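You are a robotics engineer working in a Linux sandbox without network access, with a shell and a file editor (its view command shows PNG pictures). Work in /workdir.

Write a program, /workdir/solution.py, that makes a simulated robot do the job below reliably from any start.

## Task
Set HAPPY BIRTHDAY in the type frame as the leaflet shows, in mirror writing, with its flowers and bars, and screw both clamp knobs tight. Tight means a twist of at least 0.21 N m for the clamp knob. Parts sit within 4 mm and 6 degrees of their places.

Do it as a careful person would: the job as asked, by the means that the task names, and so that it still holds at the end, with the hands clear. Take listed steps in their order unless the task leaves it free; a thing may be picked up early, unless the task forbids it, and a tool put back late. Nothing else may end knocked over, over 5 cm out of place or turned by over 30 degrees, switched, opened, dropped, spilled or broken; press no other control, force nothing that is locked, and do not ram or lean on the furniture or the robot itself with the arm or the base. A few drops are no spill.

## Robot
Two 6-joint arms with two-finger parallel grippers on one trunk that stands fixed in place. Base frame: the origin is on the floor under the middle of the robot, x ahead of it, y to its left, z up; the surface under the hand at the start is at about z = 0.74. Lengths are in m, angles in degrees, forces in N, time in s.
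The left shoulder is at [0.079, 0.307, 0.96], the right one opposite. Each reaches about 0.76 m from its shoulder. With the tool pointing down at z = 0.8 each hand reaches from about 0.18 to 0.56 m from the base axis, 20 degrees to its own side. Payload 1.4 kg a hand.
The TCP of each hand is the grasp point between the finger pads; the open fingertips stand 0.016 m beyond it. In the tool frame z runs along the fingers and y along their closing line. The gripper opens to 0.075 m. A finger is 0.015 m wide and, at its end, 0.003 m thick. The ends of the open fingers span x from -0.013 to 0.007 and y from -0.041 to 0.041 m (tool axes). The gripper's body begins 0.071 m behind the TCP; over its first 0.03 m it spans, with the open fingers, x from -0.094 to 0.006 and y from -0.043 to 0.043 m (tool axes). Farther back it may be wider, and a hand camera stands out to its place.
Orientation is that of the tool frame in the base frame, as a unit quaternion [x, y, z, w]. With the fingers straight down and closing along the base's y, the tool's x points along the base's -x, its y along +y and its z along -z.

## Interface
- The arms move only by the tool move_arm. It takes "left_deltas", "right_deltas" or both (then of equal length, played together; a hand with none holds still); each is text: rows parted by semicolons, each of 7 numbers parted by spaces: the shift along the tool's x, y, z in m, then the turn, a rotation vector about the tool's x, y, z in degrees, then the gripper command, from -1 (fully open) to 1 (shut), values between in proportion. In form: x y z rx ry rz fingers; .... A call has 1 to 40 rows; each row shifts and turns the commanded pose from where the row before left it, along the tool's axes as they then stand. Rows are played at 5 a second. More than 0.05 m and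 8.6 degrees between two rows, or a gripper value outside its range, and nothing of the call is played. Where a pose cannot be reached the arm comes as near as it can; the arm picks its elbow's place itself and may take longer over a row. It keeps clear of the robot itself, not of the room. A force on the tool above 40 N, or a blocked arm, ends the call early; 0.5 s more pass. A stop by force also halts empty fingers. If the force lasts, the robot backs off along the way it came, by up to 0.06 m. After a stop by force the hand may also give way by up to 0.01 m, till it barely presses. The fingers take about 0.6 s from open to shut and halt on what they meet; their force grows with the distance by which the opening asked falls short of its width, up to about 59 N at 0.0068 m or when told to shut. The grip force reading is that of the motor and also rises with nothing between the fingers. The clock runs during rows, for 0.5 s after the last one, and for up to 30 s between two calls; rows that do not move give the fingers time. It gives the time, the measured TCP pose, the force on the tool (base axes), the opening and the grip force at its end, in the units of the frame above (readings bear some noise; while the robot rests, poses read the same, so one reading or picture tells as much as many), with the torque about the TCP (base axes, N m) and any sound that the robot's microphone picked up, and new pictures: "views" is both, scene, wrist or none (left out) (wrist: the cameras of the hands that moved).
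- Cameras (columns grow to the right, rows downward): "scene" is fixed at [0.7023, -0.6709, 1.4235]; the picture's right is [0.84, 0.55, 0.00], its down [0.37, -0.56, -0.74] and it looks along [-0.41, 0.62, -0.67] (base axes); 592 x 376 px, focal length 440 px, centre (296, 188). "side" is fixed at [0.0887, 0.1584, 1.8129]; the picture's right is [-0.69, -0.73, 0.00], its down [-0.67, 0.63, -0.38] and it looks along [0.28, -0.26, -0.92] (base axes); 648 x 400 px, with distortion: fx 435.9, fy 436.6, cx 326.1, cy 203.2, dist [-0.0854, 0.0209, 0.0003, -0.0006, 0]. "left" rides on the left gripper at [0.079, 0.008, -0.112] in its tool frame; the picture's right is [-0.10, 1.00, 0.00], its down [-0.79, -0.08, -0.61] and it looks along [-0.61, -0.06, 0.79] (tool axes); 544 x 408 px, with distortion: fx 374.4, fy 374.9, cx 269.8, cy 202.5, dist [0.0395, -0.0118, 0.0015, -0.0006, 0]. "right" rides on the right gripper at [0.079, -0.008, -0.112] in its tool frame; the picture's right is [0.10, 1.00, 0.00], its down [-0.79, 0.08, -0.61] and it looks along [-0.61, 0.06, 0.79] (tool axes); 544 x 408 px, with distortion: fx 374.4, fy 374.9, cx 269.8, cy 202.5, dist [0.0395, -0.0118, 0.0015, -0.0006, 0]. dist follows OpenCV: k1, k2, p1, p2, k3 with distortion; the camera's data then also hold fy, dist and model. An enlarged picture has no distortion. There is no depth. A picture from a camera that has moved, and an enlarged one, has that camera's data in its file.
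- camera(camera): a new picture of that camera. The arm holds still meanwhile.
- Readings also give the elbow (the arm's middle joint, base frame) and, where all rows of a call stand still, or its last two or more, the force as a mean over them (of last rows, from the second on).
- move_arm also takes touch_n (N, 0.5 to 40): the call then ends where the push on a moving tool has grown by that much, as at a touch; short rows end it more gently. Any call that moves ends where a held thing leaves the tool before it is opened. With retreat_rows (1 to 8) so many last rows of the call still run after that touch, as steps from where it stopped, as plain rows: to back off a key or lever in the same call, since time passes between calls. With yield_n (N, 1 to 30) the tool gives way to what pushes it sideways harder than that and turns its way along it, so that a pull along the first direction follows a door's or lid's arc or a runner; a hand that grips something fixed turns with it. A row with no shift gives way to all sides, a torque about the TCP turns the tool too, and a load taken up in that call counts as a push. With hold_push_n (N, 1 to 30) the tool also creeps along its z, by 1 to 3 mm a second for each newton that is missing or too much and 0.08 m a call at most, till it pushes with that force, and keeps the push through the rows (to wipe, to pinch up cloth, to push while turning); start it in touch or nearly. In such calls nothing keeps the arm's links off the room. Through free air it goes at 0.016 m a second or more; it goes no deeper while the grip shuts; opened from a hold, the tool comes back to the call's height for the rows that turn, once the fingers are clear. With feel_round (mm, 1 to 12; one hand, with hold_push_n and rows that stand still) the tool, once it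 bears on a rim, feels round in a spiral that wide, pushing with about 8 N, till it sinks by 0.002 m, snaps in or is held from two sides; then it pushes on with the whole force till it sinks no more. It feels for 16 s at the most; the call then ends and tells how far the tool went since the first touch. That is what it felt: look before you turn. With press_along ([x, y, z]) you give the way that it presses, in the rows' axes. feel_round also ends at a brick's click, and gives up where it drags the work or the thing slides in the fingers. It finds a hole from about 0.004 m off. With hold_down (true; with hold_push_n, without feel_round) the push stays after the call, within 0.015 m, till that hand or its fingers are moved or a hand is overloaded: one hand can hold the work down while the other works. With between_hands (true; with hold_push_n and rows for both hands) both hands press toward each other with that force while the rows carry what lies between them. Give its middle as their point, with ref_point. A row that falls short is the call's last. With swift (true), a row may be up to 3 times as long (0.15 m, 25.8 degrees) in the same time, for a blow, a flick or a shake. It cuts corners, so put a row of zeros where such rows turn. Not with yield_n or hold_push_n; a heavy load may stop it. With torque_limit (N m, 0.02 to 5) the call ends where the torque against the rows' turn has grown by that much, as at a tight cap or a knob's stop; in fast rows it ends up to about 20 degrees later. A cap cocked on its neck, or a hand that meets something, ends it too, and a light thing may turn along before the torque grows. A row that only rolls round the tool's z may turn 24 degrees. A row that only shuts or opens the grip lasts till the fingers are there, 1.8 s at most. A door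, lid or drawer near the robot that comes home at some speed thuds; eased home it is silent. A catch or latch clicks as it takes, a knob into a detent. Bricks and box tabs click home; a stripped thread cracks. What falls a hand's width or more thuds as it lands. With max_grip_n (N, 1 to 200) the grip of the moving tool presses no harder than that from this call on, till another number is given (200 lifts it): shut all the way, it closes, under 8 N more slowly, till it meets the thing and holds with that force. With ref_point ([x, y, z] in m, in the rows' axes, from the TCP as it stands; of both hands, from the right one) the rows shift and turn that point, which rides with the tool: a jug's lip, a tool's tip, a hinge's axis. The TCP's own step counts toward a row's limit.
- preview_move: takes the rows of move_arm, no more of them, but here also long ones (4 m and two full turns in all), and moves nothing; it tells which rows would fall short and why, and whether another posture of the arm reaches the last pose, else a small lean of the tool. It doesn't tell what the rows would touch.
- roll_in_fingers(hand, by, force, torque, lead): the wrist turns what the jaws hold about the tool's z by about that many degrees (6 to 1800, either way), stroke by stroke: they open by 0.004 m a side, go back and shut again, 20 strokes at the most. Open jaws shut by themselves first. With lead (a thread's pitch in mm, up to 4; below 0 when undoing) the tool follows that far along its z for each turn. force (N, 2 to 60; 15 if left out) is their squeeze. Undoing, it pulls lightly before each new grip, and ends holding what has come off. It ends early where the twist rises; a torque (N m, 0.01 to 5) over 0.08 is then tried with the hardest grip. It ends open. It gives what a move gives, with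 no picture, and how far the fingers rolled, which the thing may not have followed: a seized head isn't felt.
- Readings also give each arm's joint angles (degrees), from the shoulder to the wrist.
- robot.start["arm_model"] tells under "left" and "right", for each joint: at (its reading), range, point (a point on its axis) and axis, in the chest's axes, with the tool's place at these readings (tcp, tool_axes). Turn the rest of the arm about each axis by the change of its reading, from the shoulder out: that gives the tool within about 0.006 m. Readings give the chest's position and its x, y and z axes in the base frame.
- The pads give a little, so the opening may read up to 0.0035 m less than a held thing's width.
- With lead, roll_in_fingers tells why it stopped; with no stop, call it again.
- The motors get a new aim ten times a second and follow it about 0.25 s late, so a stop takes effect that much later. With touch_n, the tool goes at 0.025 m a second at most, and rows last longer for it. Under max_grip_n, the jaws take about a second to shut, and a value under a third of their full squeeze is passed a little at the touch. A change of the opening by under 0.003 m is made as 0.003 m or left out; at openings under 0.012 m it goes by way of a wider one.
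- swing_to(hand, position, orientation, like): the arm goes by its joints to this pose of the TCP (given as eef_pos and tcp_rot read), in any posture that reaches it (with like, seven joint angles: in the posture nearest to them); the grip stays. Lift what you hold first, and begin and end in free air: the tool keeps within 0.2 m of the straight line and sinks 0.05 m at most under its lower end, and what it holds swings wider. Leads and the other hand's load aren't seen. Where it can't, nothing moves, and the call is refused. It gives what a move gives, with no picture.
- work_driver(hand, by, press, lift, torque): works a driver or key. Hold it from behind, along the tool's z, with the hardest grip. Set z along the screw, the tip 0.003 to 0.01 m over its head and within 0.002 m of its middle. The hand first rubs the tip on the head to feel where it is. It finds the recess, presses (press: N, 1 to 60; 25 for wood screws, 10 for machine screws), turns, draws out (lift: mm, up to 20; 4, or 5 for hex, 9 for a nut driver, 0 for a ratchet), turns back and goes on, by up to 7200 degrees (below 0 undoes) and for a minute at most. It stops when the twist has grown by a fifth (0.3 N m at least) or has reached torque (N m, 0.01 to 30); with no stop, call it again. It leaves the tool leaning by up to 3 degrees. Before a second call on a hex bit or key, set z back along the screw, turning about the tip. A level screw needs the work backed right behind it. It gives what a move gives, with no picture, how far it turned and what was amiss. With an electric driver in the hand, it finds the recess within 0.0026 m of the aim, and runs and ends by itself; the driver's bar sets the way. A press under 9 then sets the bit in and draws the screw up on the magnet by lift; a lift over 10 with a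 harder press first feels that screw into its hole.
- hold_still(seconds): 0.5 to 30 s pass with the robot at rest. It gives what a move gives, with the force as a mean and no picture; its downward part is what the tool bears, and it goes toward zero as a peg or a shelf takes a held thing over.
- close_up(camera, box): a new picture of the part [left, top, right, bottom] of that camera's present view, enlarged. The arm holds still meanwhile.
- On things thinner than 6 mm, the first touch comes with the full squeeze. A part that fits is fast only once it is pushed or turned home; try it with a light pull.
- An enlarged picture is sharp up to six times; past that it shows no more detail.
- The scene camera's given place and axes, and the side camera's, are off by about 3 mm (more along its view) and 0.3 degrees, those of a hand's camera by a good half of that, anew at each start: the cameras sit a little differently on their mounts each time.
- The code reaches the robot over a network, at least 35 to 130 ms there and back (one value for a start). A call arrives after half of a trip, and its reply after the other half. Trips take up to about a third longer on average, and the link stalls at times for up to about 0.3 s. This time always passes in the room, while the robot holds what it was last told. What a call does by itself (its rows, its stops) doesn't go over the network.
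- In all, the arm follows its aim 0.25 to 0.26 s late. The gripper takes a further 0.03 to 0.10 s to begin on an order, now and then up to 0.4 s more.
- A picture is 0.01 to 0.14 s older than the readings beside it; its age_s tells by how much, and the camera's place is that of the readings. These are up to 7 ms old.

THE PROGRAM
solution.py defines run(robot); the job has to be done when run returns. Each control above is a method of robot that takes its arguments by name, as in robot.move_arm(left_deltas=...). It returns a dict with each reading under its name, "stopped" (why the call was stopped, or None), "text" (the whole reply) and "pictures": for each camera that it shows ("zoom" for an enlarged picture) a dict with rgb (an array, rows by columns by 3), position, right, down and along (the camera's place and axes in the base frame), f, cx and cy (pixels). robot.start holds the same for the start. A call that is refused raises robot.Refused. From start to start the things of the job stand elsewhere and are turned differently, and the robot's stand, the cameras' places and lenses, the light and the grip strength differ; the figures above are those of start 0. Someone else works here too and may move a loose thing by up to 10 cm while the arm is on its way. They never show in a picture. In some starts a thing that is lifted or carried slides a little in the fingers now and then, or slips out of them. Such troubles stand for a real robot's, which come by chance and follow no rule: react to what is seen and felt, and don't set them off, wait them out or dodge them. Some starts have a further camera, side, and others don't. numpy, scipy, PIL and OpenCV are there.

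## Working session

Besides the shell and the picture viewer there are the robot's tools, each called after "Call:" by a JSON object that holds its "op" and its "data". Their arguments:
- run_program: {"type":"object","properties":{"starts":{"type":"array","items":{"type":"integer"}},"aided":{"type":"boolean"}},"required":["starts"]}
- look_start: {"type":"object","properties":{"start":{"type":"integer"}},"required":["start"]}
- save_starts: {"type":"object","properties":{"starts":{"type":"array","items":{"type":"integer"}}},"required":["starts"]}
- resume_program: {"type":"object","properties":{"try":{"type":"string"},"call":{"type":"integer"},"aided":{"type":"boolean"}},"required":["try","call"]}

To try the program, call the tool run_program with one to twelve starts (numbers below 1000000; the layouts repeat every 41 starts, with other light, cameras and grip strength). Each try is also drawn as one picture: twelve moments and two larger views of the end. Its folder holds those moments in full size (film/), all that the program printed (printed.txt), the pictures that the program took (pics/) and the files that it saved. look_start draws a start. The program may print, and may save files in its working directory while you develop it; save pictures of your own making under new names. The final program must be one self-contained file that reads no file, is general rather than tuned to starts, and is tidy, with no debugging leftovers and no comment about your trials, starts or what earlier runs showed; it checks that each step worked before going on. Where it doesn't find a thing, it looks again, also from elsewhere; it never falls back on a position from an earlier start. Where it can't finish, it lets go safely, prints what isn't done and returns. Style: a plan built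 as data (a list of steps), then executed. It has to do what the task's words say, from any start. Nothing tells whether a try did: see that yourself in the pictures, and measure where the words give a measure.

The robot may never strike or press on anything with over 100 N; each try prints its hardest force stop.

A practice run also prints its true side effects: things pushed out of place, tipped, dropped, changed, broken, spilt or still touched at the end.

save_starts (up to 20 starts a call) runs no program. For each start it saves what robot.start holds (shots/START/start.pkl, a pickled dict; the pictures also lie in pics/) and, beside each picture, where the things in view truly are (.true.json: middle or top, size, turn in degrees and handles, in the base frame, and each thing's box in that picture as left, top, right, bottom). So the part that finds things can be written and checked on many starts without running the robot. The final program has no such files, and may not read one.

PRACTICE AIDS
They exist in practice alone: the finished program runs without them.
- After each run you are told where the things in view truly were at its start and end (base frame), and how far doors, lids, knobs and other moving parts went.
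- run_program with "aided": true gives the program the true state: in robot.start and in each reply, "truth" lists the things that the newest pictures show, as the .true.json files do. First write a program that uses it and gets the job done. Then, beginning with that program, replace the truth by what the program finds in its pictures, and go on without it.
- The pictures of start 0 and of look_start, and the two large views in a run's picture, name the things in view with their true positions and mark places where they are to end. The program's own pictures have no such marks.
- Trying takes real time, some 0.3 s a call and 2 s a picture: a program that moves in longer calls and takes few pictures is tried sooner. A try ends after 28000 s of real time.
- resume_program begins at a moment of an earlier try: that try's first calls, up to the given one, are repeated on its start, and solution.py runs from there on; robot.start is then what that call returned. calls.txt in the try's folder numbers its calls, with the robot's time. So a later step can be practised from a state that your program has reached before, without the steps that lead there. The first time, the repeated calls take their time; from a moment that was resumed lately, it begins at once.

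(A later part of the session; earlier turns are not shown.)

```bash
cd /workdir; sed -n 1,320p src/g_job.py
```

```text
# ---------------------------------------------------------------- the job

PITCH, KNOB_SEATED = 1.0 * MM, 21 * MM
# Readings of the twist (N m) hold up to 0.1 of the joints' friction, and tight is 0.21.
RUNNING_TWIST, TIGHT_TWIST, FULL_TWIST = 0.15, 0.32, 0.4


class Typesetter:
    def __init__(self, robot):
        self.robot, self.world = robot, World()
        self.arms = {hand: Arm(robot, self.world, hand) for hand in SIDE}
        self.planner, self.dice = Planner(self.world), np.random.default_rng(0)
        self.busy, self.parts, self.lost_at, self.fallen = 'left', {}, {}, []

    def take_turn(self, hand):
        """The arm of this hand, with the other one out of its way."""
        for other in self.arms.values():
            if other.hand != hand:
                other.park()
        self.busy = hand
        return self.arms[hand]

    # Looking.

    def look(self, arm):
        """Take a picture with the arm's camera and learn from it; return the things that it showed."""
        view = arm.view = View(self.robot.camera(camera=arm.hand)['pictures'][arm.hand], arm.hand)
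        self.world.aim(view)
        tool = arm.tool
        margin = grid([-.0015, .0015], [-.0015, .002], [-.0015, .0015])
        view.cover(apply(tool, prism(rectangle(0.096, 0.14, (-0.042, 0)), -0.09, -0.056)))
        for s in (-1, 1):
            view.cover(apply(tool, ((FINGER[:, None] + margin).reshape(-1, 3) + Y * arm.width / 2) * [1, s, 1]))
        if arm.held:
            view.balance(self.world.grey[arm.hand])
            self.check_grasp(arm, view)
            for hull in arm.held.shape.hulls:
                view.cover(apply(tool @ arm.grasp, (hull[:, None] + margin).reshape(-1, 3)))
        self.world.prepare(view)
        view.things = self.world.observe(view)
        return view.things

    def check_grasp(self, arm, view):
        """See how the held thing lies between the fingers, and whether it has slid."""
        tool, thing = arm.tool, arm.held
        T = tool @ arm.first_grasp
        axes = carry(T[:3, 3] - apply(tool, TIP)) @ np.kron(np.eye(2), tool[:3, :3])
        pivot = 0.2 if thing.kind == 'knob' else 1
        stayed, slid = [fit_edges(view, thing.shape, T, axes @ np.diag((np.array(doubt) * spread(1, 1)) ** 2) @ axes.T, play, Solids([]))
                        for doubt, play in (([0.8, 0.8, 0.6, 0.4, pivot, 0.4], 2 * MM), ([4, 1.2, 4, 0.8, 7 * pivot, 0.8], 9 * MM))]
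        shares = [fit.share if fit is not None and fit.count >= 15 else 0 for fit in (stayed, slid)]
        self.log('  grasp', [fit and ((offset(arm.first_grasp, inv(tool) @ fit.T) / spread(1, 1)).round(1), round(float(fit.share), 2)) for fit in (stayed, slid)])
        if shares[1] > max(0.55, shares[0] + 0.12):
            arm.grasp = arm.first_grasp = inv(tool) @ slid.T
            arm.grasp_share = shares[1]
        elif shares[0] > max(0.5, arm.grasp_share - 0.05):
            arm.grasp, arm.grasp_share = inv(tool) @ stayed.T, max(shares[0], arm.grasp_share)

    def scan(self, points, weights, heights, earlier=()):
        """Look from wherever shows the most weight of these points, from another side than the earlier views; return the view."""
        world, best, centre = self.world, (0, None, None), weights @ points / weights.sum()
        for hand, arm in self.arms.items():
            n = 1500
            targets = points[self.dice.choice(len(points), n, p=weights / weights.sum())]
            yaws, leans, tilts = self.dice.uniform([-180, -25, -25], [180, 45, 25], (n, 3)).T * DEG
            poses = np.array([downward(np.zeros(3), yaw, lean) @ turn(tilt * X) for yaw, lean, tilt in zip(yaws, leans, tilts)])
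            sight = poses[:, :3, :3] @ [-0.45, 0, 0.893]
            eyes = targets + sight * (self.dice.uniform(*heights, n) / sight[:, 2])[:, None]
            poses[:, :3, 3] = eyes - poses[:, :3, :3] @ HAND_CAMERA[hand][:3, 3]
            costs = world.strain(hand, poses) + abs(world.angles_for(hand, poses) - world.angles(hand)).max(1) + 3 * (hand != self.busy)
            bulk, blind = arm.bulk()[::3], arm.blind_view()
            for k in np.flatnonzero(np.isfinite(costs))[:150]:
                body = apply(poses[k], bulk)
                if body[:, 2].min() > world.cruise + 0.005 and world.easel.gap(body).min() > 0.035 and (body[:, 1] * SIDE[hand]).min() > -0.25:
                    blind.T = poses[k] @ HAND_CAMERA[hand]
                    gain = weights @ (self.shown(blind, points) * np.minimum(blind.detail(points), 1 / heights[0] / 3)) / (1 + costs[k] / 12)
                    gain *= min([1] + [np.linalg.norm(unit(blind.eye - centre) - unit(view.eye - centre)) for view in earlier])
                    best = max(best, (gain, hand, poses[k]), key=lambda option: option[0])
        if not best[0]:
            raise Trouble('there is no place left to look from')
        arm = self.take_turn(best[1])
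        arm.rise()
        arm.opening = 0.0
        arm.travel(best[2])
        self.look(arm)
        return arm.view

    def shown(self, view, points):
        corners = points[:, None] + grid([-0.018, 0.018], [-0.018, 0.018], [0])
        return view.shows(corners).all(1) & (view.detail(points) > 0.7) & ~self.world.easel.hide(points, view.eye, 0.01)

    def search(self, found, near=None, most=30):
        """Scan the table, beginning round the point near, till found() holds; return whether it does."""
        world = self.world
        points = grid(world.frame.T[0, 3] + np.arange(-0.21, 0.26, 0.025), np.arange(-0.52, 0.6, 0.025), [TABLE + 0.015])
        points = points[world.easel.gap(points) > 0.01]
        weights = np.exp(-((points[:, 1] - world.frame.T[1, 3]) / 0.5) ** 4)
        if near is not None:
            weights = 0.02 * weights + np.exp(-((points - near)[:, :2] ** 2).sum(1) / 0.09 ** 2)
        interest = np.full(len(points), 3.0)
        for k in range(most):
            if found():
                break
            for thing in world.things:
                if not thing.sure and world.lacking()[thing.kind]:
                    weights[np.linalg.norm(points - thing.middle, axis=1) < 0.03] += 2 * weights.mean()
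            view = self.scan(points, weights, (0.24, 0.34) if k < 15 and near is None else (0.2, 0.3))
            weights[self.shown(view, points)] *= 0.15
            apart = np.linalg.norm(points[:, None] - world.strays(view), axis=2).min(1, initial=1)
            hinted = apart < (0.07 if world.lacking()['bar'] else 0.035)
            weights[hinted] += interest[hinted]
            interest[hinted] *= 0.4
            self.log('scan', dict(world.lacking()), (apart < 0.02).sum())
        return found()

    def inspect(self, things):
        """Look at these things from close above; return the pose of each as it would be if it need not lie flat."""
        poses = dict.fromkeys(things)
        for _ in range(3):
            left = [thing for thing in things if poses[thing] is None]
            if left:
                points = np.vstack([apply(t.T, np.linspace(t.shape.corners.min(0), t.shape.corners.max(0), 5)[::4 if t.shape.radius < 0.05 else 1])
                                    for t in left])
                view = self.scan(points, np.ones(len(points)), (0.17, 0.27))
                poses.update({thing: self.world.fit_freely(view, thing) for thing in left})
        return poses

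    def locate(self, kind):
        """Find a thing that may lie anyhow by its colours, and view it from all sides; return its pose and whether it lies flat."""
        world, known, witnesses = self.world, list(self.world.things), []
        near = self.lost_at.get(kind, world.frame.T[:3, 3])
        points = grid(*[np.arange(a, b, 0.006) for a, b in WORK_AREA.T], TABLE + np.arange(9, 45, 7) * MM)
        points = points[world.easel.gap(points) > 0.01]
        signs, spots = np.zeros((0, len(points))), grid(*[np.arange(a + 0.04, b - 0.08, 0.025) for a, b in WORK_AREA.T], [TABLE + 0.015])
        weights, centre = np.exp(-np.linalg.norm((spots - near)[:, :2], axis=1) / 0.05), None
        for _ in range(24):
            if centre is None:
                view = self.scan(spots, weights, (0.2, 0.3))
                weights[self.shown(view, spots)] *= 0.1
            else:
                view = self.scan(centre + grid([-0.02, 0.02], [-0.02, 0.02], [0]) * (2 if kind in ('bar', 'clamp') else 0.5), np.ones(4),
                                 (0.15, 0.25), [w.view for w in sharp])
            for thing in [t for t in world.things if t.kind == kind and t not in known]:
                world.remove(thing)
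            witnesses.append(Witness(view, [t for t in world.things if t.sure], world.easel))
            signs = np.vstack([signs, witnesses[-1].signs(kind, points)])
            support = np.exp(np.nansum(np.log(signs + 0.03), 0) / (np.isfinite(signs).sum(0) + 1e-9)) * np.isfinite(signs).any(0)
            support *= (1 - 0.3 ** np.isfinite(signs).sum(0)) * (0.7 + 0.3 * np.exp(-np.linalg.norm(points - near, axis=1) / 0.15))
            k = next(k for k in np.argsort(-support) if witnesses[-1].room.gap(points[k:k + 1]) > 0)
            centre = points[k] if support[k] > 0.17 else None
            sharp = [w for w, sign in zip(witnesses, signs[:, k]) if sign > 0.1 and w.view.detail(points[k]) > 0.8]
            self.log('  locate', kind, points[k], round(support[k], 2), signs[:, k].round(2))
            if centre is not None and len(sharp) >= 4:
                self.lost_at[kind] = centre
                return find_pose(sharp, kind, centre, world.floor(centre))
        raise Trouble(f'no {kind} was found')

    # Handling.

    def pick(self, arm, thing, grip, opening):
        """Close in on the thing, grip it and lift it."""
        self.lost_at[thing.kind] = thing.middle
        arm.rise()
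        arm.opening = opening
        arm.travel(arm.above(thing.T @ grip.T))
        first_try, thing.failures = not thing.failures, (*thing.failures, (thing.T @ grip.T)[:3, :3])
        if thing not in self.look(arm) and (first_try or not thing.sure) and not grip.rough:
            thing.missed = 1
            raise Trouble(f'the {thing.kind} is not where it was')
        if not np.isfinite(self.planner.taking(thing.T, grip, thing)[0]):
            raise Trouble(f'something is in the way of the {thing.kind}')
        arm.glide(thing.T @ grip.T)
        seen = self.look(arm)
        self.log('  pick miss', thing in seen, (offset(thing.T @ grip.T, arm.tool) / spread(1, 1)).round(1))
        if arm.settle(thing.T @ grip.T, np.array([1.5, 1.5, 1.2, 2, 2, 2]) * spread(1, 1), TIP) > 4.5:
            raise Trouble(f'the hand does not get to the {thing.kind}')
        self.log('  pick set ', (offset(thing.T @ grip.T, arm.tool) / spread(1, 1)).round(1))
        grasp = inv(arm.tool) @ thing.T
        arm.fingers(0, max_grip_n=200)
        self.log('  width', arm.width, grip.width, arm.reply[arm.hand + '_grip_force'])
        if not (6 * MM if grip.rough else grip.width - 2.8 * MM) < arm.width < grip.width + 2 * MM:
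            arm.fingers(opening)
            thing.missed = 1
            raise Trouble(f'the fingers did not close on the {thing.kind}')
        self.world.remove(thing)
        thing.failures = ()
        arm.take(thing, shift(apply(grasp, grip.T[:3, 3]) * [1, 0, 1]) @ inv(grip.T))
        arm.rise()
        self.look(arm)

    def lower(self, arm, seat, tolerance=np.array([1, 1.5, 1.5, 1, 2, 1.5])):
        """Bring the held thing into its seat."""
        world = self.world

        def tool_at(T):
            return world.frame.T @ T @ inv(arm.grasp)

        arm.travel(arm.above(tool_at(seat.clear[0])))
        self.look(arm)
        for T in seat.clear:
            if abs(offset(arm.tool, tool_at(T))[:3]).max() > 2 * MM:
                arm.glide(tool_at(T), pace=6 * MM)
                self.look(arm)
            self.log('  put miss', (offset(world.frame.T @ T, arm.tool @ arm.grasp) / spread(1, 1)).round(1))
            miss = arm.settle(tool_at(T), tolerance * spread(1, 1) * (1 if T is seat.clear[-1] else 1.6), arm.grasp[:3, 3])
            self.log('  put set ', (offset(world.frame.T @ T, arm.tool @ arm.grasp) / spread(1, 1)).round(1))
            if miss > 3.5:
                raise Trouble(f'the {arm.held.kind} does not get to its place')
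        arm.glide(*map(tool_at, seat.touch), pace=4 * MM, touching=True)
        self.log('  put down', (offset(world.frame.T @ seat.touch[-1], arm.tool @ arm.grasp) / spread(1, 1)).round(1))

    def put(self, arm, seat, rough=False):
        """Bring the held thing into its seat and let go; return whether it is seen to lie there."""
        world, thing = self.world, arm.held
        self.lower(arm, seat)
        if thing.placed and apply(world.in_frame(arm.tool @ arm.grasp), thing.shape.corners)[:, 2].min() > BED + 6.5 * MM:
            raise Trouble(f'the {thing.kind} does not go down into the frame')
        arm.fingers(arm.width + 2 * MM + 2 * seat.release)
        thing.T, thing.merit = world.frame.T @ seat.home, 1.0
        self.lost_at[thing.kind] = thing.middle
        world.add(thing, np.r_[2.5 * MM, 2.5 * MM, LYING_FLAT[2:5], (4 if rough else 1) * min(5 * DEG, 2 * MM / thing.shape.radius)])
        if seat.shove:
            arm.glide(shift(seat.shove * world.frame.T[:3, 0] + 1.5 * MM * (Y + Z)) @ arm.tool, pace=5 * MM, touching=True, rest=1)
            arm.glide(shift(-4 * MM * world.frame.T[:3, 0]) @ arm.tool, rest=0, touching=True)
        if rough:
            arm.glide(arm.tool @ shift(-15 * MM * Z), rest=0, touching=True)
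        arm.rise()
        seen = thing in self.look(arm)
        self.log('  lies', seen, (offset(world.frame.T @ seat.home, thing.T) / spread(1, 1)).round(1))
        return seen

    def stroke(self, hand, T, start, end, press, moved):
        """Lead the shut fingers, turned as T, from one point to another, pressing down by so much."""
        arm = self.take_turn(hand)
        arm.rise()
        arm.opening = 0.0
        above = shift(start + (4 * MM if press else 0) * Z) @ T
        arm.travel(arm.above(above))
        self.look(arm)
        arm.glide(above)
        arm.settle(above, spread(2, 3), apply(inv(T), np.zeros(3)))
        if press:
            arm.glide(shift(start - press * Z) @ T, pace=5 * MM, touching=True, rest=1)
        arm.glide(shift(end - press * Z) @ T, pace=5 * MM, touching=True)
        self.log('  stroked', (offset(shift(end) @ T, arm.tool) / spread(1, 1)).round(1))
        if not press:
            arm.glide(shift(4 * MM * unit(start - end)) @ arm.tool, touching=True, rest=0)
        for thing, way in moved.items():
            thing.T = shift(way) @ thing.T
            self.world.loosen(thing, 2 + np.linalg.norm(way) / MM / 10, min(15 if press else 4, 3 * MM / thing.shape.radius / DEG))
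        arm.rise()
        return self.look(arm)

    def push(self, start, end, moved):
        """Push with shut fingertips from one point of the frame to another."""
        start, end = apply(self.world.frame.T, np.array([start, end]))
        cost, hand, T = self.planner.pushing(start, end)
        self.log('push', cost, hand)
        if hand is None:
            raise Trouble('there is no room to push')
        self.stroke(hand, T, start, end, 0, moved)

    def drag(self, thing):
        start, end, hand, T = self.planner.dragging(thing)
        self.log('drag', thing.kind, hand, start, end, T[:3, 2], T[:3, 1])
        self.lost_at[thing.kind] = end
        thing.missed = thing not in self.stroke(hand, T, start, end, 8 * MM, {thing: end - start})

    def take_for(self, kind, seat):
        """Get a thing of this kind into a hand that can bring it into the seat; return that arm."""
        world = self.world
        for _ in range(10):
            if not self.search(lambda: world.loose(kind), self.lost_at.get(kind), 16):
                self.rescue(kind)
                continue
            move = self.planner.plan(world.loose(kind), seat, self.busy)
            if move is None:
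                self.drag(world.loose(kind)[0])
                continue
            self.log('move', kind, move.hand, 'cost %.1f' % move.cost, 'direct' if move.seat is seat else 'relay', 'rough' * move.grip.rough, move.T[:2, 3], move.grip.T[:3, 3] / MM, move.grip.T[:3, 2], move.opening)
            arm = self.make(move, move.seat is not seat)
            if arm.held:
                return arm
        raise Trouble(f'the {kind} could not be taken')

    def make(self, move, relay):
        arm, move.thing.T = self.take_turn(move.hand), move.T
        self.pick(arm, move.thing, move.grip, move.opening)
        if relay:
            move.thing.missed = not self.put(arm, move.seat, move.grip.rough)
        return arm

    def rescue(self, kind):
        """Find a fallen thing and turn it over, grip by grip, till it stands upright on the table."""
        world, failures = self.world, (np.eye(3),)
        for _ in range(8):
            T, lies_flat = self.locate(kind)
            self.log('located', kind, lies_flat, apply(T, SHAPES[kind].middle), T[2, :3].round(2), round(heading(T) / DEG), find_pose.note)
            if lies_flat and world.floor(T[:3, 3]) == TABLE and (abs(T[2, 2]) if kind == 'bar' else T[2, 2]) > 0.9:
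                return
            doubt = spread(1.5, 2 * MM / SHAPES[kind].radius / DEG) * ([1, 1, 0.3, 0.3, 0.3, 1] if lies_flat else 1)
            thing = world.add(Thing(kind, T, 1.0, failures=failures), doubt)
            try:
                move = self.planner.righting(thing)
                self.log('righting', move and (round(move.cost, 1), move.hand, move.grip.cost, (T @ move.grip.T)[:3, 2].round(2), move.seat.home[2, :3].round(2), move.seat.clear[0][2, :3].round(2)))
                self.make(move, True) if move else self.drag(thing)
            finally:
                world.remove(thing)
        raise Trouble(f'the {kind} does not come upright')

    def let_go(self):
        """After trouble: lift the hands clear, and lay down on the table whatever they still hold."""
        world, planner = self.world, self.planner
        self.arms[self.busy].command_known = False
        for arm in self.arms.values():
            if arm.dropped:
                self.lost_at[arm.dropped] = arm.tool[:3, 3]
                self.fallen, arm.dropped = self.fallen + [arm.dropped] * (arm.dropped not in self.fallen), None
            if arm.held:
                arm.fingers(0)
```

```bash
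cd /workdir; sed -n 321,620p src/g_job.py
```

```text
            elif arm.width > 6 * MM and not arm.opening:
                arm.fingers(arm.width + 10 * MM)
            arm.rise()
            if arm.held:
                thing, grip, arm.held.placed = arm.held, Grip(inv(arm.grasp), arm.width, 0), False
                seats = sorted(planner.set_downs(thing, arm.hand, grip, planner.free_spots(thing), arm.tool[:3, 3]), key=lambda s: s[0])
                if not seats:
                    raise Trouble(f'there is no place to lay the {thing.kind} down')
                _, seat = min(seats[:25], key=lambda s: s[0] + planner.putting(s[1], grip, thing) + 3 * self.dice.random())
                if not self.put(arm, seat, True) or seat.home[2, 2] < 0.9 or thing.kind in self.fallen:
                    world.remove(thing)
                    self.fallen += [thing.kind] * (thing.kind not in self.fallen)

    def recover(self):
        self.let_go()
        while self.fallen:
            self.rescue(self.fallen[0])
            self.fallen.pop(0)

    # The steps.

    def find_frame(self):
        """Find the frame and the leaflet behind it, from well above the table."""
        for arm in self.arms.values():
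            arm.swing(ik(arm.hand, arm.home()))
        for x, y, yaw, hand in itertools.product((0.38, 0.3), (0.17, 0.06), (60, 30), SIDE):
            arm = self.take_turn(hand)
            arm.opening = 0.0
            arm.travel(downward([x, y * SIDE[hand], 0.93], -yaw * DEG * SIDE[hand], -5 * DEG))
            self.look(arm)
            if self.world.frame_guess is not None:
                break
        else:
            raise Trouble('the type frame was not found')
        frame, found = self.world.frame_guess, []
        for hand, lean in ((arm.hand, 35), *itertools.product(SIDE, (45, 25))):
            arm = self.take_turn(hand)
            arm.travel(downward([frame[0, 3] - 0.06, frame[1, 3] + 0.06 * SIDE[hand], 0.98], -15 * DEG * SIDE[hand], lean * DEG))
            self.look(arm)
            found.append(find_leaflet(arm.view, frame))
            if found[-1][0] > 0.55:
                break
        self.world.easel = EASEL.at(max(found, key=lambda entry: entry[0])[1])
        for _ in range(8):
            if self.world.frame is None:
                points = apply(self.world.frame_guess, grid([-0.08, 0, 0.08], [-0.1, 0, 0.1], [BED]))
                self.scan(points, self.dice.uniform(0.5, 1, len(points)), (0.27, 0.38))
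        if self.world.frame is None:
            raise Trouble('the type frame was not seen clearly')
        self.log('frame', self.world.frame.T[:3, 3], 'easel', [(m, T[:2, 3], heading(T)) for m, T in found])

    def find_parts(self):
        self.search(lambda: not self.world.lacking(), most=20)
        self.world.found_at = [thing.T[:2, 3] for thing in self.world.things]

    def fetch_far_parts(self):
        """While the frame is empty the hand can reach low over it: bring in the parts that lie behind it."""
        world, planner = self.world, self.planner
        for _ in range(14):
            far = [thing for kind in STOCK for thing in world.loose(kind) if world.in_frame(thing.T)[0, 3] > 0 and planner.takeable(thing) > 6]
            if not far:
                break
            thing = far[0]
            spots = planner.free_spots(thing)
            move = planner.cheapest(planner.rough_relays(thing, spots, 150 * awkwardness(spots[:, :3, 3])), None)
            self.log('fetch', thing.kind, thing.T[:2, 3], move and (move.cost, move.hand, move.grip.T[:3, 2], move.grip.cost))
            if move is None or move.cost > 35:
                self.drag(thing)
            else:
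                self.make(move, True)
            self.search(lambda: thing.sure or not world.lacking()[thing.kind], self.lost_at[thing.kind], 4)

    def set_part(self, name, kind, seat, place):
        """Bring a part into its seat in the frame and make sure that it lies flat there."""
        arm = self.take_for(kind, seat)
        thing, thing.placed, thing.place = arm.held, True, place
        if not self.put(arm, seat) or thing.shape.radius > 0.05:
            T = self.inspect([thing])[thing]
            lift = None if T is None else apply(self.world.in_frame(T), thing.shape.corners[thing.shape.corners[:, 2] == 0])[:, 2].max() - BED
            self.log('  inspected', lift, (offset(self.world.frame.T @ seat.home, thing.T) / spread(1, 1)).round(1))
            if T is None or lift > 4.5 * MM:
                self.world.remove(thing)
                self.fallen.append(kind)
                raise Trouble(f'the {kind} does not lie flat in the frame')
        self.parts[name] = thing

    def outline(self, name):
        """A part's corners, in the frame's axes."""
        thing = self.parts[name]
        return apply(self.world.in_frame(thing.T), thing.shape.corners)

    def lay_bar(self, row, x):
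        """Lay a spacing bar at x, or as far short of it as the arms need."""
        if row:
            face = min(self.outline(name)[:, 0].min() for name in self.parts) - BAR[1] / 2
            seats = [bar_seat(face, gap * MM, 0) for gap in (5, 8, 11, 14, 17, 20) if face - gap * MM > -0.035 or gap == 5]
        else:
            seats = [bar_seat(x, 2 * MM, 11 * MM)] + [bar_seat(x, gap * MM, 0) for gap in (12, 20, 28)]
        costs = [self.planner.seat_cost('bar', seat) + (3 if row else 4) * k for k, seat in enumerate(seats)]
        self.log('bar seats', costs)
        self.set_part(('bar', row), 'bar', seats[np.argmin(costs)], flat(x, 0, np.pi / 2, BED))

    def set_block(self, row, k, x, y):
        kind, bar = ROWS[row][k], self.world.in_frame(self.parts['bar', row].T)
        face = bar[0, 3] + (y - bar[1, 3]) * bar[0, 0] / bar[1, 0] - BAR[1] / 2
        backed = face > x + DEPTH / 2 - 4 * MM
        gap = max(0, self.outline((row, k - 1))[:, 1].max() - (y - WIDTH[kind] / 2)) if k else 0
        height = 13 if k == len(ROWS[row]) - 1 else 6 if k else 4
        seat = block_seat(face - DEPTH / 2, y, gap + 4 * MM, height * MM, (16 if backed else 13) * MM)
        self.set_part((row, k), kind, seat, flat(x, y, -np.pi / 2, BED))

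    def shortfall(self, name):
        """How far a part lies short of its place toward the far rail, at its worst corner."""
        thing = self.parts[name]
        return apply(thing.place, thing.shape.corners)[:, 0].min() - self.outline(name)[:, 0].min()

    def push_up(self, names, allowed):
        """Push those of these parts that lie short toward the far rail, with all that is before them."""
        for _ in range(2 * len(names) + 3):
            name = max(names, key=self.shortfall)
            thing, corners = self.parts[name], self.outline(name)
            self.log('short', [round(self.shortfall(n) / MM, 1) for n in names])
            if self.shortfall(name) < allowed:
                return
            y = corners[:, 1].mean()
            if thing.kind == 'bar':
                y += np.clip(8 * (corners[corners[:, 1] < y, 0].min() - corners[corners[:, 1] > y, 0].min()), -0.04, 0.04)
            home = apply(thing.place, thing.shape.corners)[:, 0].min()
            moved = {t: (self.world.frame.T @ t.place - t.T)[:3, 3] * X for t in self.parts.values() if t is thing or t.place[0, 3] > home + 0.02}
            self.push([corners[:, 0].min() - 11 * MM, y, BED + 7 * MM], [home + 4 * MM, y, BED + 7 * MM], moved)
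            self.inspect([thing])
        raise Trouble('the type does not close up')

    def lay_clamp(self, x):
        self.set_part('clamp', 'clamp', clamp_seat(x), flat(x, 0, np.pi / 2, BED))

    def roll(self, arm, stud, tool, yaws, heights, **options):
        """Turn the hand about a stud, from the first of these headings and heights of the knob to the second."""
        n = int(abs(yaws[1] - yaws[0]) / (7.5 * DEG)) + 3
        arm.follow([self.world.angles_for(arm.hand, self.world.frame.T @ flat(*stud, np.interp(s, (0, 1), yaws), np.interp(s, (0, 1), heights)) @ tool)
                    for s in eased(n)], **options)

    def start_knob(self, k):
        """Press a knob onto its stud and turn it till a light pull shows that the thread has caught."""
        world, stud = self.world, STUDS[k]
        arm = self.take_for('knob', knob_seat(stud))
        for aside in grid([0, -1, 1], [0, -1, 1])[[0, 0, 1, 2, 3, 6, 0]] * 1.2 * MM:
            yaws = self.planner.stroke(arm.hand, stud, inv(arm.grasp))
            seat = knob_seat(stud + aside, yaws[0])
            self.lower(arm, seat, np.array([0.6, 0.6, 1.5, 1, 1, 4]))
            self.log('knob pressed', np.array(yaws) / DEG, world.in_frame(arm.tool @ arm.grasp)[:3, 3] / MM)
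            self.roll(arm, stud, inv(arm.grasp), yaws, [seat.touch[0][2, 3]] * 2, touching=True)
            low = arm.tool
            arm.glide(shift(7 * MM * Z) @ low, pace=3 * MM, touching=True)
            self.log('knob pulled', world.in_frame(low @ arm.grasp)[:3, 3] / MM, (arm.tool - low)[:3, 3] / MM, arm.reply[arm.hand + '_contact_force'])
            if (arm.tool - low)[2, 3] < 3 * MM and world.in_frame(low @ arm.grasp)[2, 3] < STUD_TOP - MM:
                thing, thing.placed, thing.T = arm.held, True, world.frame.T @ flat(*stud, 0, STUD_TOP - 5 * MM)
                arm.glide(low, pace=3 * MM, touching=True, rest=0)
                arm.fingers(2 * (KNOB_RADIUS + seat.release))
                self.parts['knob', k] = world.add(thing, np.r_[0.3 * MM, 0.3 * MM, 1.5 * MM, LYING_FLAT[3:5], DEG])
                return
        raise Trouble('the knob does not catch on its stud')

    def grip_knob(self, arm, k, tool, yaw, force, look):
        """Take hold of a knob on its stud with the hand at this heading; return the knob's height."""
        world, stud, thing = self.world, STUDS[k], self.parts['knob', k]
        height, opening = world.in_frame(thing.T)[2, 3], 2 * KNOB_RADIUS + 12 * MM
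        goal = world.frame.T @ flat(*stud, yaw, height) @ tool
        now = world.in_frame(arm.tool @ inv(tool))
        if arm.opening > 2 * KNOB_RADIUS and np.linalg.norm(now[:3, 3] - [*stud, height]) < 0.01 and now[2, 2] > np.cos(4 * DEG):
            arm.opening = opening
            self.roll(arm, stud, tool, (yaw + 0.3 - (yaw + 0.3 - heading(now)) % (2 * np.pi), yaw), [height] * 2, rest=1)
        else:
            arm.rise()
            arm.opening = opening
            arm.travel(arm.above(goal))
            self.look(arm)
            arm.glide(goal)
        if look:
            seen = thing in self.look(arm)
            height = max(POST_TOP, world.in_frame(thing.T)[2, 3])
            self.log('  knob seen', seen, (world.in_frame(thing.T)[:3, 3] / MM).round(1))
        miss = arm.settle(world.frame.T @ flat(*stud, yaw, height) @ tool, np.array([1.8, 1.8, 1.8, 2, 2, 5]) * spread(1, 1), TIP)
        arm.fingers(0, max_grip_n=force)
        self.log('  knob grip', miss, arm.width)
        if abs(arm.width - 2 * KNOB_RADIUS) > 3 * MM:
            raise Trouble('the fingers did not close on the knob')
        return height

    def tighten_knob(self, k):
        """Run a knob down stroke by stroke till it resists; then draw it up in small steps with the full grip, reading the twist."""
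        world, stud, thing = self.world, STUDS[k], self.parts['knob', k]
        options = [(cost + SWITCH_COST * (hand != self.busy), hand, grip.T) for hand in SIDE
                   for cost, grip in zip(self.planner.final_grips(hand, thing, knob_seat(stud)), GRIPS['knob'])]
        _, hand, tool = min(options, key=lambda option: option[0])
        arm, (first, last), resists = self.take_turn(hand), self.planner.stroke(hand, stud, tool), False
        for count in range(int(8 * 2 * np.pi / (first - last)) + 5):
            height = self.grip_knob(arm, k, tool, first, 200 if resists else 35, resists or count % 2 == 0)
            yaws, twists = np.arange(first, max(last, first - 70 * DEG), -4 * DEG) if resists else np.linspace(first, last, 4), [0]
            for step in zip(yaws, yaws[1:]):
                self.roll(arm, stud, tool, step, [height - 0.5 * MM] * 2, touching=True, rest=0)
                twists.append(arm.reply[hand + '_ft_torque'][2])
                if min(twists[-2:]) > FULL_TWIST if resists else twists[-1] > RUNNING_TWIST:
                    break
            self.log('stroke', resists, round(height / MM, 1), np.array([first, step[1]]) / DEG, twists[1:], arm.width)
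            arm.fingers(2 * KNOB_RADIUS + 12 * MM)
            if resists and max(map(min, twists, twists[1:])) > TIGHT_TWIST and height < KNOB_SEATED + 2 * MM:
                return arm.rise()
            thing.T = shift(-min(PITCH * (first - step[1]) / (2 * np.pi), height - POST_TOP) * Z) @ thing.T
            world.cov[world.slots[thing][2], world.slots[thing][2]] += (0.4 * MM) ** 2
            resists = max(twists) > RUNNING_TWIST
        raise Trouble('the knob does not come tight')

    def proof_read(self):
        """See that every part lies flat in its place."""
        parts = {thing for thing in self.parts.values() if thing.place is not None}
        for thing in parts:
            self.world.loosen(thing, 1, 0.7 * MM / thing.shape.radius / DEG)
        unseen, views = set(parts), []
        while unseen and len(views) < 4:
            points = np.array([thing.middle for thing in unseen])
            views.append(self.scan(points, np.ones(len(points)), (0.2, 0.28), views))
            unseen -= views[-1].things
        misses = {thing: offset(thing.place, self.world.in_frame(thing.T)) for thing in parts}
        self.log('proof', [(thing.kind, *(misses[thing][[0, 1, 5]] / [MM, MM, DEG]).round(1)) for thing in parts if np.linalg.norm(misses[thing][:2]) > 1.5 * MM], [t.kind for t in unseen])
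        for thing, miss in misses.items():
            if thing in unseen or np.linalg.norm(miss[:3]) > 4 * MM or abs(miss[5]) > 6 * DEG:
                raise Trouble(f'the {thing.kind} is not in its place')

    def finish(self):
        for arm in self.arms.values():
            arm.park()


def make_plan():
    """The steps, each as its description, its method and that method's arguments."""
    steps = [('find the type frame', Typesetter.find_frame, ()), ('find the parts', Typesetter.find_parts, ()),
             ('fetch the parts behind the frame', Typesetter.fetch_far_parts, ())]
    x = INSIDE[0]
    for row, text in enumerate(ROWS):
        steps.append((f'lay spacing bar {row + 1}', Typesetter.lay_bar, (row, x - BAR[1] / 2)))
        if row:
            steps.append(('close up the first row', Typesetter.push_up, ([('bar', row)], 1.5 * MM)))
        x, y = x - BAR[1] - DEPTH, -INSIDE[1]
        for k, kind in enumerate(text):
            steps.append((f'set {kind} of {text}', Typesetter.set_block, (row, k, x + DEPTH / 2, y + WIDTH[kind] / 2)))
            y += WIDTH[kind]
    steps += [('close up the second row', Typesetter.push_up, ([(1, k) for k in range(len(ROWS[1]))], 2 * MM)),
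              ('lay the clamp bar', Typesetter.lay_clamp, (x - CLAMP[1] / 2,))]
    for k in range(len(STUDS)):
        steps += [(f'start knob {k + 1} on its stud', Typesetter.start_knob, (k,)), (f'screw knob {k + 1} tight', Typesetter.tighten_knob, (k,))]
    return steps + [('check the forme', Typesetter.proof_read, ()), ('take the hands clear', Typesetter.finish, ())]


PLAN = make_plan()
ATTEMPTS = 7


def carry_out(job, step):
    """Do one step, recovering and trying again after trouble; return the last trouble if it stays undone."""
    _, method, arguments = step
    job.arms[job.busy].command_known, trouble = False, None
    for _ in range(ATTEMPTS):
        try:
            if trouble:
                job.recover()
            return method(job, *arguments)
        except (Trouble, job.robot.Refused) as error:
            job.log('TROUBLE', step[0], error)
            trouble = error
    return trouble


def run(robot):
    job = Typesetter(robot)
    for k, step in enumerate(PLAN):
        job.log('==', step[0])
        trouble = carry_out(job, step)
        if trouble:
            carry_out(job, ('let go', Typesetter.let_go, ()))
            carry_out(job, PLAN[-1])
            print(f'Stopped: {trouble}. Not done: ' + '; '.join(text for text, _, _ in PLAN[k:]) + '.')
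            return
    print('The type is set and both knobs are tight.')
```

```bash
cd /workdir; sh dev/build.sh dev/rec.py dev/ckpt.py dev/full.py; cat dev/rec.py dev/ckpt.py dev/full.py dev/resume.py dev/drop.py dev/s.sh; nproc; ls shots
```

```text
import pickle as _pickle, time as _time, traceback as _tb, os as _os
np.set_printoptions(precision=3,suppress=True,linewidth=200)
def _thin(r):
    return {**r,'pictures':{k:{**p,'rgb':None} for k,p in r.get('pictures',{}).items()}}
class _Rec:
    def __init__(s,robot):
        s._r=robot;s.start=robot.start;s.Refused=robot.Refused;s.n=0;s.clock=0
        s._f=None if type(robot).__name__=='Fake' else open('log.pkl','wb')
        if s._f: _pickle.dump(_thin(robot.start),s._f)
    def __getattr__(s,name):
        fn=getattr(s._r,name)
        def call(**kw):
            try: r=fn(**kw)
            except s.Refused as e:
                if s._f: _pickle.dump((name,kw,{'refused':str(e)}),s._f)
                s.n+=1;_log(s,'REFUSED',name,str(e)[:200]);raise
            if s._f: _pickle.dump((name,kw,_thin(r)),s._f);s._f.flush()
            s.n+=1;s.clock=r.get('clock',s.clock)
            if r.get('stopped'): _log(s,'STOPPED',name,r['stopped'])
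            return r
        return call
_out=None
EASEL_CORNERS=np.array([[x, y, z] for y in (-LEAFLET[0] / 2, LEAFLET[0] / 2) for x, z in ((-0.003, 0), (0.15, 0), (0.15, 0.265))])
_at=Solids.at
def _at2(s,T):
    if s is EASEL: World.easel_T=T
    return _at(s,T)
Solids.at=_at2
def _log(robot,*a):
    global _out
    if _out is None: _out=open('out.txt','w')
    print('%4d %5.0f'%(getattr(robot,'n',0),getattr(robot,'clock',0)),*a,file=_out,flush=True)
Typesetter.log=lambda self,*a:_log(self.robot,*a)
def _overlay(view,items,k=2):
    im=cv2.resize(view.rgb,None,fx=k,fy=k,interpolation=cv2.INTER_CUBIC)
    edge=cv2.morphologyEx(cv2.resize(view.free,None,fx=k,fy=k),cv2.MORPH_GRADIENT,np.ones((2,2)))>0
    im[edge]=(90,90,255)
    free,view.free=view.free,np.ones_like(view.free)
    for shape,T,col in items:
        e=seen_edges(view,shape,T,Solids([]))
        if len(e[0]):
            for p in view.pixels(apply(T,e[0])): cv2.circle(im,tuple(int(x) for x in ((p+.5)*k-.5)*16),16,col,-1,cv2.LINE_AA,4)
    view.free=free
    return im
_look=Typesetter.look
def _look2(self,arm,*a,**k):
    seen=_look(self,arm,*a,**k);view=arm.view
    items=[(t.shape,t.T,(0,255,0) if t in seen else (255,0,0)) for t in self.world.things if view.detail(t.middle)>.4 and abs(view.pixels(t.middle[None])[0]-view.centre).max()<(700 if t.shape.radius>.05 else 330)]
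    if arm.held: items.append((arm.held.shape,arm.tool@arm.grasp,(0,255,255)))
    im=_overlay(view,items)
    if self.world.easel.bodies and hasattr(self.world,'easel_T'):
        for p in view.pixels(apply(self.world.easel_T,outline_points(EASEL_CORNERS,.01))): cv2.circle(im,tuple(int(x) for x in np.clip(p*2,-9,9999)),2,(255,0,255),-1)
    cv2.imwrite('o%04d.jpg'%self.robot.n,im[...,::-1],[cv2.IMWRITE_JPEG_QUALITY,85])
    return seen
Typesetter.look=_look2

import pickle as _pickle, sys as _sys, types as _types
_mod=_sys.modules['solmod']=_types.ModuleType('solmod')
for _k,_v in list(globals().items()):
    if isinstance(_v,type) and _v.__module__==__name__: _v.__module__='solmod';setattr(_mod,_k,_v)
def _save(job,step,name=None):
    st=dict(step=step,n=job.robot.n,start=job.robot.start,job={k:v for k,v in job.__dict__.items() if k not in('robot','arms','planner')},
            arms={h:{k:v for k,v in a.__dict__.items() if k not in('robot','view','reply')} for h,a in job.arms.items()})
    _pickle.dump(st,open(name or 's%04d.pkl'%job.robot.n,'wb'))
def _load(robot,path):
    st=_pickle.load(open(path,'rb'));robot.start=st['start'];robot.n=st['n']
    job=Typesetter(robot);job.__dict__.update(st['job']);job.planner=Planner(job.world)
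    for k,v in World().__dict__.items(): job.world.__dict__.setdefault(k,v)
    for h,a in job.arms.items(): a.__dict__.update(st['arms'][h])
    return job,st['step']
_carry=carry_out
def carry_out(job,step):
    if step in PLAN: _save(job,PLAN.index(step))
    return _carry(job,step)

_run=run
def run(robot):
    t0=_time.time();rec=_Rec(robot)
    try: _run(rec)
    except Exception: _log(rec,_tb.format_exc());print(_tb.format_exc()[-300:])
    print('%.0f s'%(_time.time()-t0))
import builtins as _b
def print(*a,**k): _b.print(*a,**k) if k else _b.print(' '.join(map(str,a))[:330 if 'Error' in str(a) else 110])

def run(robot):
    t0=_time.time();rec=_Rec(robot)
    try:
        job,k=_load(rec,open('/workdir/tmp/resume.txt').read().split()[0])
        for a in job.arms.values(): a.__dict__.setdefault('dropped',None)
        exec(open('/workdir/tmp/hook.py').read(),globals(),{'job':job,'k':k})
    except Exception: _log(rec,_tb.format_exc());print(_tb.format_exc()[-300:])
    print('%.0f s'%(_time.time()-t0))
def steps(job,a,b):
    for step in PLAN[a:b]:
        job.log('==',step[0])
        t=carry_out(job,step)
        if t: print('stopped',t);return

def _truth(job,kind,p):
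    r=job.robot.camera(camera='scene')
    key={'*':'flower','bar':'spacing','knob':'knob','clamp':'lock'}.get(kind,'letter '+kind.lower())
    c=[t for t in r.get('truth',{}).get('things',[]) if key in t['name']] if isinstance(r.get('truth'),dict) else [t for t in r.get('truth',[]) if key in t['name']]
    job.log('   TRUTH',[(t['centre'],t['yaw'],t['tilt']) for t in c])
def drop(job,kind,where,tilt):
    """dev only: take a thing, carry it and open the fingers in the air"""
    w=job.world
    seat={'bar':bar_seat(0,0,0),'knob':knob_seat(STUDS[0]),'clamp':clamp_seat(-.0334)}.get(kind) or block_seat(0,0,0.004,0.006,0)
    arm=job.take_for(kind,seat)
    for _ in range(200):
        R=rot(job.dice.uniform(-1,1)*Z)@rot(tilt*DEG*unit(job.dice.normal(size=3)*[1,1,0]))@arm.tool[:3,:3]
        T=pose(R,[*where,.75]);T=arm.above(T)
        if w.strain(arm.hand,T)<3: break
    else: T=arm.tool
    arm.travel(T);arm.fingers(.07);arm.dropped=kind;job.log('DROPPED',kind,T[:3,3])
    for _ in range(4):
        try: job.recover();break
        except Trouble as e: job.log('TROUBLE',e)
    job.log('FOUND' if job.search(lambda:not w.lacking()[kind],job.lost_at[kind],4) else 'LOST')
#!/bin/sh
# compact log: s.sh run [from] [to]
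awk -v a=${2:-0} -v b=${3:-99999} '$1>=a && $1<=b' runs/$1/out.txt | grep -vE "${X:-pick (miss|set)|put (miss|set)|  grasp|  width|bar seats}" | sed 's/np.float64//g; s/  */ /g' | cut -c1-${W:-170}
2
0
1
10
11
12
13
14
15
16
17
18
19
2
3
4
5
6
7
8
9
```

Call:
{"op": "run_program", "data": {"starts": [0,7,8,9]}}

```text
start 0: the program ran to its end; ended at 1551 s after 791 calls; force stops 0; side effects: none; picture: runs/026_start0/film.png
truly, at the start (base frame, m): flower type block middle [0.366, -0.27, 0.752], turned 138.0 degrees; letter h type block middle [0.481, -0.194, 0.752], turned 160.0 degrees; letter a type block middle [0.508, 0.114, 0.752], turned -83.0 degrees; letter p type block middle [0.243, -0.402, 0.752], turned -32.0 degrees; letter p type block middle [0.561, -0.317, 0.752], turned -135.0 degrees; letter y type block middle [0.298, 0.448, 0.752], turned 130.0 degrees; flower type block middle [0.3, -0.166, 0.752], turned 49.0 degrees; letter b type block middle [0.348, 0.222, 0.752], turned -44.0 degrees; letter i type block middle [0.492, -0.008, 0.752], turned -1.0 degrees; letter r type block middle [0.232, -0.007, 0.752], turned 32.0 degrees; letter t type block middle [0.173, -0.117, 0.752], turned -76.0 degrees; letter h type block middle [0.372, 0.129, 0.752], turned 95.0 degrees; letter d type block middle [0.291, -0.255, 0.752], turned -22.0 degrees; letter a type block middle [0.42, 0.377, 0.752], turned -107.0 degrees; letter y type block middle [0.525, -0.133, 0.752], turned 178.0 degrees; spacing bar middle [0.222, 0.146, 0.747], turned -128.0 degrees
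truly, at the end (base frame, m): flower type block middle [0.408, 0.067, 0.758], turned -90.0 degrees; letter h type block middle [0.408, -0.043, 0.758], turned -90.0 degrees; letter a type block middle [0.408, -0.02, 0.758], turned -90.0 degrees; letter p type block middle [0.408, 0.02, 0.758], turned -90.0 degrees; letter p type block middle [0.408, 0.001, 0.758], turned -90.0 degrees; letter y type block middle [0.36, 0.069, 0.758], turned -90.0 degrees; flower type block middle [0.408, -0.068, 0.758], turned 90.0 degrees; letter b type block middle [0.36, -0.072, 0.758], turned -90.0 degrees; letter i type block middle [0.36, -0.056, 0.758], turned -90.0 degrees; letter r type block middle [0.36, -0.039, 0.758], turned -90.0 degrees; letter t type block middle [0.36, -0.019, 0.758], turned -90.0 degrees; letter h type block middle [0.36, 0.001, 0.758], turned 90.0 degrees; letter d type block middle [0.36, 0.022, 0.758], turned -90.0 degrees; letter a type block middle [0.36, 0.045, 0.758], turned -90.0 degrees; letter y type block middle [0.408, 0.041, 0.758], turned -90.0 degrees; spacing bar middle [0.384, 0.0, 0.753], turned 90.0 degrees
Stopped: the bar is not in its place. Not done: check the forme; take the hands clear.
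1348 s

start 7: the program ran to its end; ended at 1684 s after 889 calls; force stops 0; side effects: none; picture: runs/026_start7/film.png
truly, at the start (base frame, m): flower type block middle [0.454, -0.123, 0.752], turned -152.0 degrees; letter h type block middle [0.314, 0.044, 0.752], turned -80.0 degrees; letter a type block middle [0.306, 0.121, 0.752], turned 81.0 degrees; letter p type block middle [0.588, -0.284, 0.752], turned 88.0 degrees; letter p type block middle [0.328, -0.087, 0.752], turned -99.0 degrees; letter y type block middle [0.272, 0.378, 0.752], turned -108.0 degrees; flower type block middle [0.644, 0.328, 0.752], turned 28.0 degrees; letter b type block middle [0.387, 0.242, 0.752], turned -171.0 degrees; letter i type block middle [0.262, -0.137, 0.752], turned 65.0 degrees; letter r type block middle [0.327, 0.263, 0.752], turned 155.0 degrees; letter t type block middle [0.306, -0.253, 0.752], turned 6.0 degrees; letter h type block middle [0.337, 0.194, 0.752], turned -14.0 degrees; letter d type block middle [0.335, -0.039, 0.752], turned -83.0 degrees; letter a type block middle [0.56, 0.27, 0.752], turned -104.0 degrees; letter y type block middle [0.322, -0.174, 0.752], turned 62.0 degrees; spacing bar middle [0.615, 0.403, 0.747], turned 172.0 degrees
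truly, at the end (base frame, m): flower type block middle [0.508, -0.018, 0.758], turned -90.0 degrees; letter h type block middle [0.508, 0.006, 0.758], turned -90.0 degrees; letter a type block middle [0.508, 0.029, 0.758], turned -90.0 degrees; letter p type block middle [0.508, 0.07, 0.758], turned -90.0 degrees; letter p type block middle [0.508, 0.051, 0.758], turned -90.0 degrees; letter y type block middle [0.508, 0.091, 0.758], turned -90.0 degrees; flower type block middle [0.508, 0.117, 0.758], turned -90.0 degrees; letter b type block middle [0.46, -0.022, 0.758], turned -90.0 degrees; letter i type block middle [0.46, -0.006, 0.758], turned 90.0 degrees; letter r type block middle [0.46, 0.011, 0.758], turned -90.0 degrees; letter t type block middle [0.46, 0.031, 0.758], turned -90.0 degrees; letter h type block middle [0.46, 0.051, 0.758], turned -90.0 degrees; letter d type block middle [0.46, 0.072, 0.758], turned -90.0 degrees; letter a type block middle [0.46, 0.095, 0.758], turned -90.0 degrees; letter y type block middle [0.46, 0.118, 0.758], turned -90.0 degrees; spacing bar middle [0.532, 0.05, 0.753], turned 90.0 degrees
Stopped: the bar is not in its place. Not done: check the forme; take the hands clear.
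1406 s

start 8: the program ran to its end; ended at 1581 s after 826 calls; force stops 0; side effects: none; picture: runs/026_start8/film.png
truly, at the start (base frame, m): flower type block middle [0.545, -0.05, 0.752], turned 135.0 degrees; letter h type block middle [0.208, -0.048, 0.752], turned -34.0 degrees; letter a type block middle [0.257, 0.387, 0.752], turned -160.0 degrees; letter p type block middle [0.558, 0.126, 0.752], turned 22.0 degrees; letter p type block middle [0.36, -0.185, 0.752], turned 152.0 degrees; letter y type block middle [0.333, 0.267, 0.752], turned -103.0 degrees; flower type block middle [0.358, 0.37, 0.752], turned -29.0 degrees; letter b type block middle [0.273, 0.283, 0.752], turned -67.0 degrees; letter i type block middle [0.25, 0.177, 0.752], turned 42.0 degrees; letter r type block middle [0.565, 0.006, 0.752], turned -175.0 degrees; letter t type block middle [0.363, -0.091, 0.752], turned -74.0 degrees; letter h type block middle [0.224, 0.263, 0.752], turned -94.0 degrees; letter d type block middle [0.584, -0.258, 0.752], turned -146.0 degrees; letter a type block middle [0.239, 0.338, 0.752], turned -85.0 degrees; letter y type block middle [0.414, -0.254, 0.752], turned -161.0 degrees; spacing bar middle [0.473, 0.344, 0.747], turned -76.0 degrees
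truly, at the end (base frame, m): flower type block middle [0.458, 0.166, 0.758], turned 90.0 degrees; letter h type block middle [0.458, 0.056, 0.758], turned -90.0 degrees; letter a type block middle [0.41, 0.145, 0.758], turned -90.0 degrees; letter p type block middle [0.458, 0.101, 0.758], turned -90.0 degrees; letter p type block middle [0.458, 0.12, 0.758], turned -90.0 degrees; letter y type block middle [0.458, 0.141, 0.758], turned -90.0 degrees; flower type block middle [0.458, 0.032, 0.758], turned -90.0 degrees; letter b type block middle [0.41, 0.028, 0.758], turned -90.0 degrees; letter i type block middle [0.41, 0.044, 0.758], turned -90.0 degrees; letter r type block middle [0.41, 0.061, 0.758], turned -90.0 degrees; letter t type block middle [0.41, 0.081, 0.758], turned -90.0 degrees; letter h type block middle [0.41, 0.101, 0.758], turned 90.0 degrees; letter d type block middle [0.41, 0.122, 0.758], turned -90.0 degrees; letter a type block middle [0.458, 0.079, 0.758], turned -90.0 degrees; letter y type block middle [0.41, 0.169, 0.758], turned -90.0 degrees; spacing bar middle [0.482, 0.1, 0.753], turned -90.0 degrees
Stopped: the bar is not in its place. Not done: check the forme; take the hands clear.
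1353 s

start 9: the program ran to its end; ended at 1539 s after 826 calls; force stops 0; side effects: none; picture: runs/026_start9/film.png
truly, at the start (base frame, m): flower type block middle [0.356, -0.202, 0.752], turned -76.0 degrees; letter h type block middle [0.367, -0.159, 0.752], turned 90.0 degrees; letter a type block middle [0.309, 0.229, 0.752], turned 70.0 degrees; letter p type block middle [0.26, -0.288, 0.752], turned 81.0 degrees; letter p type block middle [0.303, -0.326, 0.752], turned 98.0 degrees; letter y type block middle [0.559, 0.097, 0.752], turned -108.0 degrees; flower type block middle [0.229, 0.346, 0.752], turned 54.0 degrees; letter b type block middle [0.275, -0.035, 0.752], turned 63.0 degrees; letter i type block middle [0.527, -0.136, 0.752], turned 43.0 degrees; letter r type block middle [0.35, 0.385, 0.752], turned 109.0 degrees; letter t type block middle [0.229, -0.355, 0.752], turned -24.0 degrees; letter h type block middle [0.347, 0.16, 0.752], turned -51.0 degrees; letter d type block middle [0.549, -0.277, 0.752], turned -86.0 degrees; letter a type block middle [0.605, 0.306, 0.752], turned -79.0 degrees; letter y type block middle [0.234, -0.114, 0.752], turned 135.0 degrees; spacing bar middle [0.46, 0.29, 0.747], turned -84.0 degrees
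truly, at the end (base frame, m): flower type block middle [0.458, -0.068, 0.758], turned 90.0 degrees; letter h type block middle [0.458, -0.044, 0.758], turned 90.0 degrees; letter a type block middle [0.458, -0.021, 0.758], turned -90.0 degrees; letter p type block middle [0.458, 0.02, 0.758], turned -90.0 degrees; letter p type block middle [0.458, 0.001, 0.758], turned -90.0 degrees; letter y type block middle [0.41, 0.068, 0.758], turned -90.0 degrees; flower type block middle [0.458, 0.067, 0.758], turned -90.0 degrees; letter b type block middle [0.41, -0.072, 0.758], turned -90.0 degrees; letter i type block middle [0.41, -0.056, 0.758], turned 90.0 degrees; letter r type block middle [0.41, -0.039, 0.758], turned -90.0 degrees; letter t type block middle [0.41, -0.019, 0.758], turned -90.0 degrees; letter h type block middle [0.41, 0.001, 0.758], turned -90.0 degrees; letter d type block middle [0.41, 0.022, 0.758], turned -90.0 degrees; letter a type block middle [0.41, 0.045, 0.758], turned -90.0 degrees; letter y type block middle [0.458, 0.041, 0.758], turned -90.0 degrees; spacing bar middle [0.482, 0.0, 0.753], turned -90.0 degrees
Stopped: the I is not in its place. Not done: check the forme; take the hands clear.
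1350 s
```

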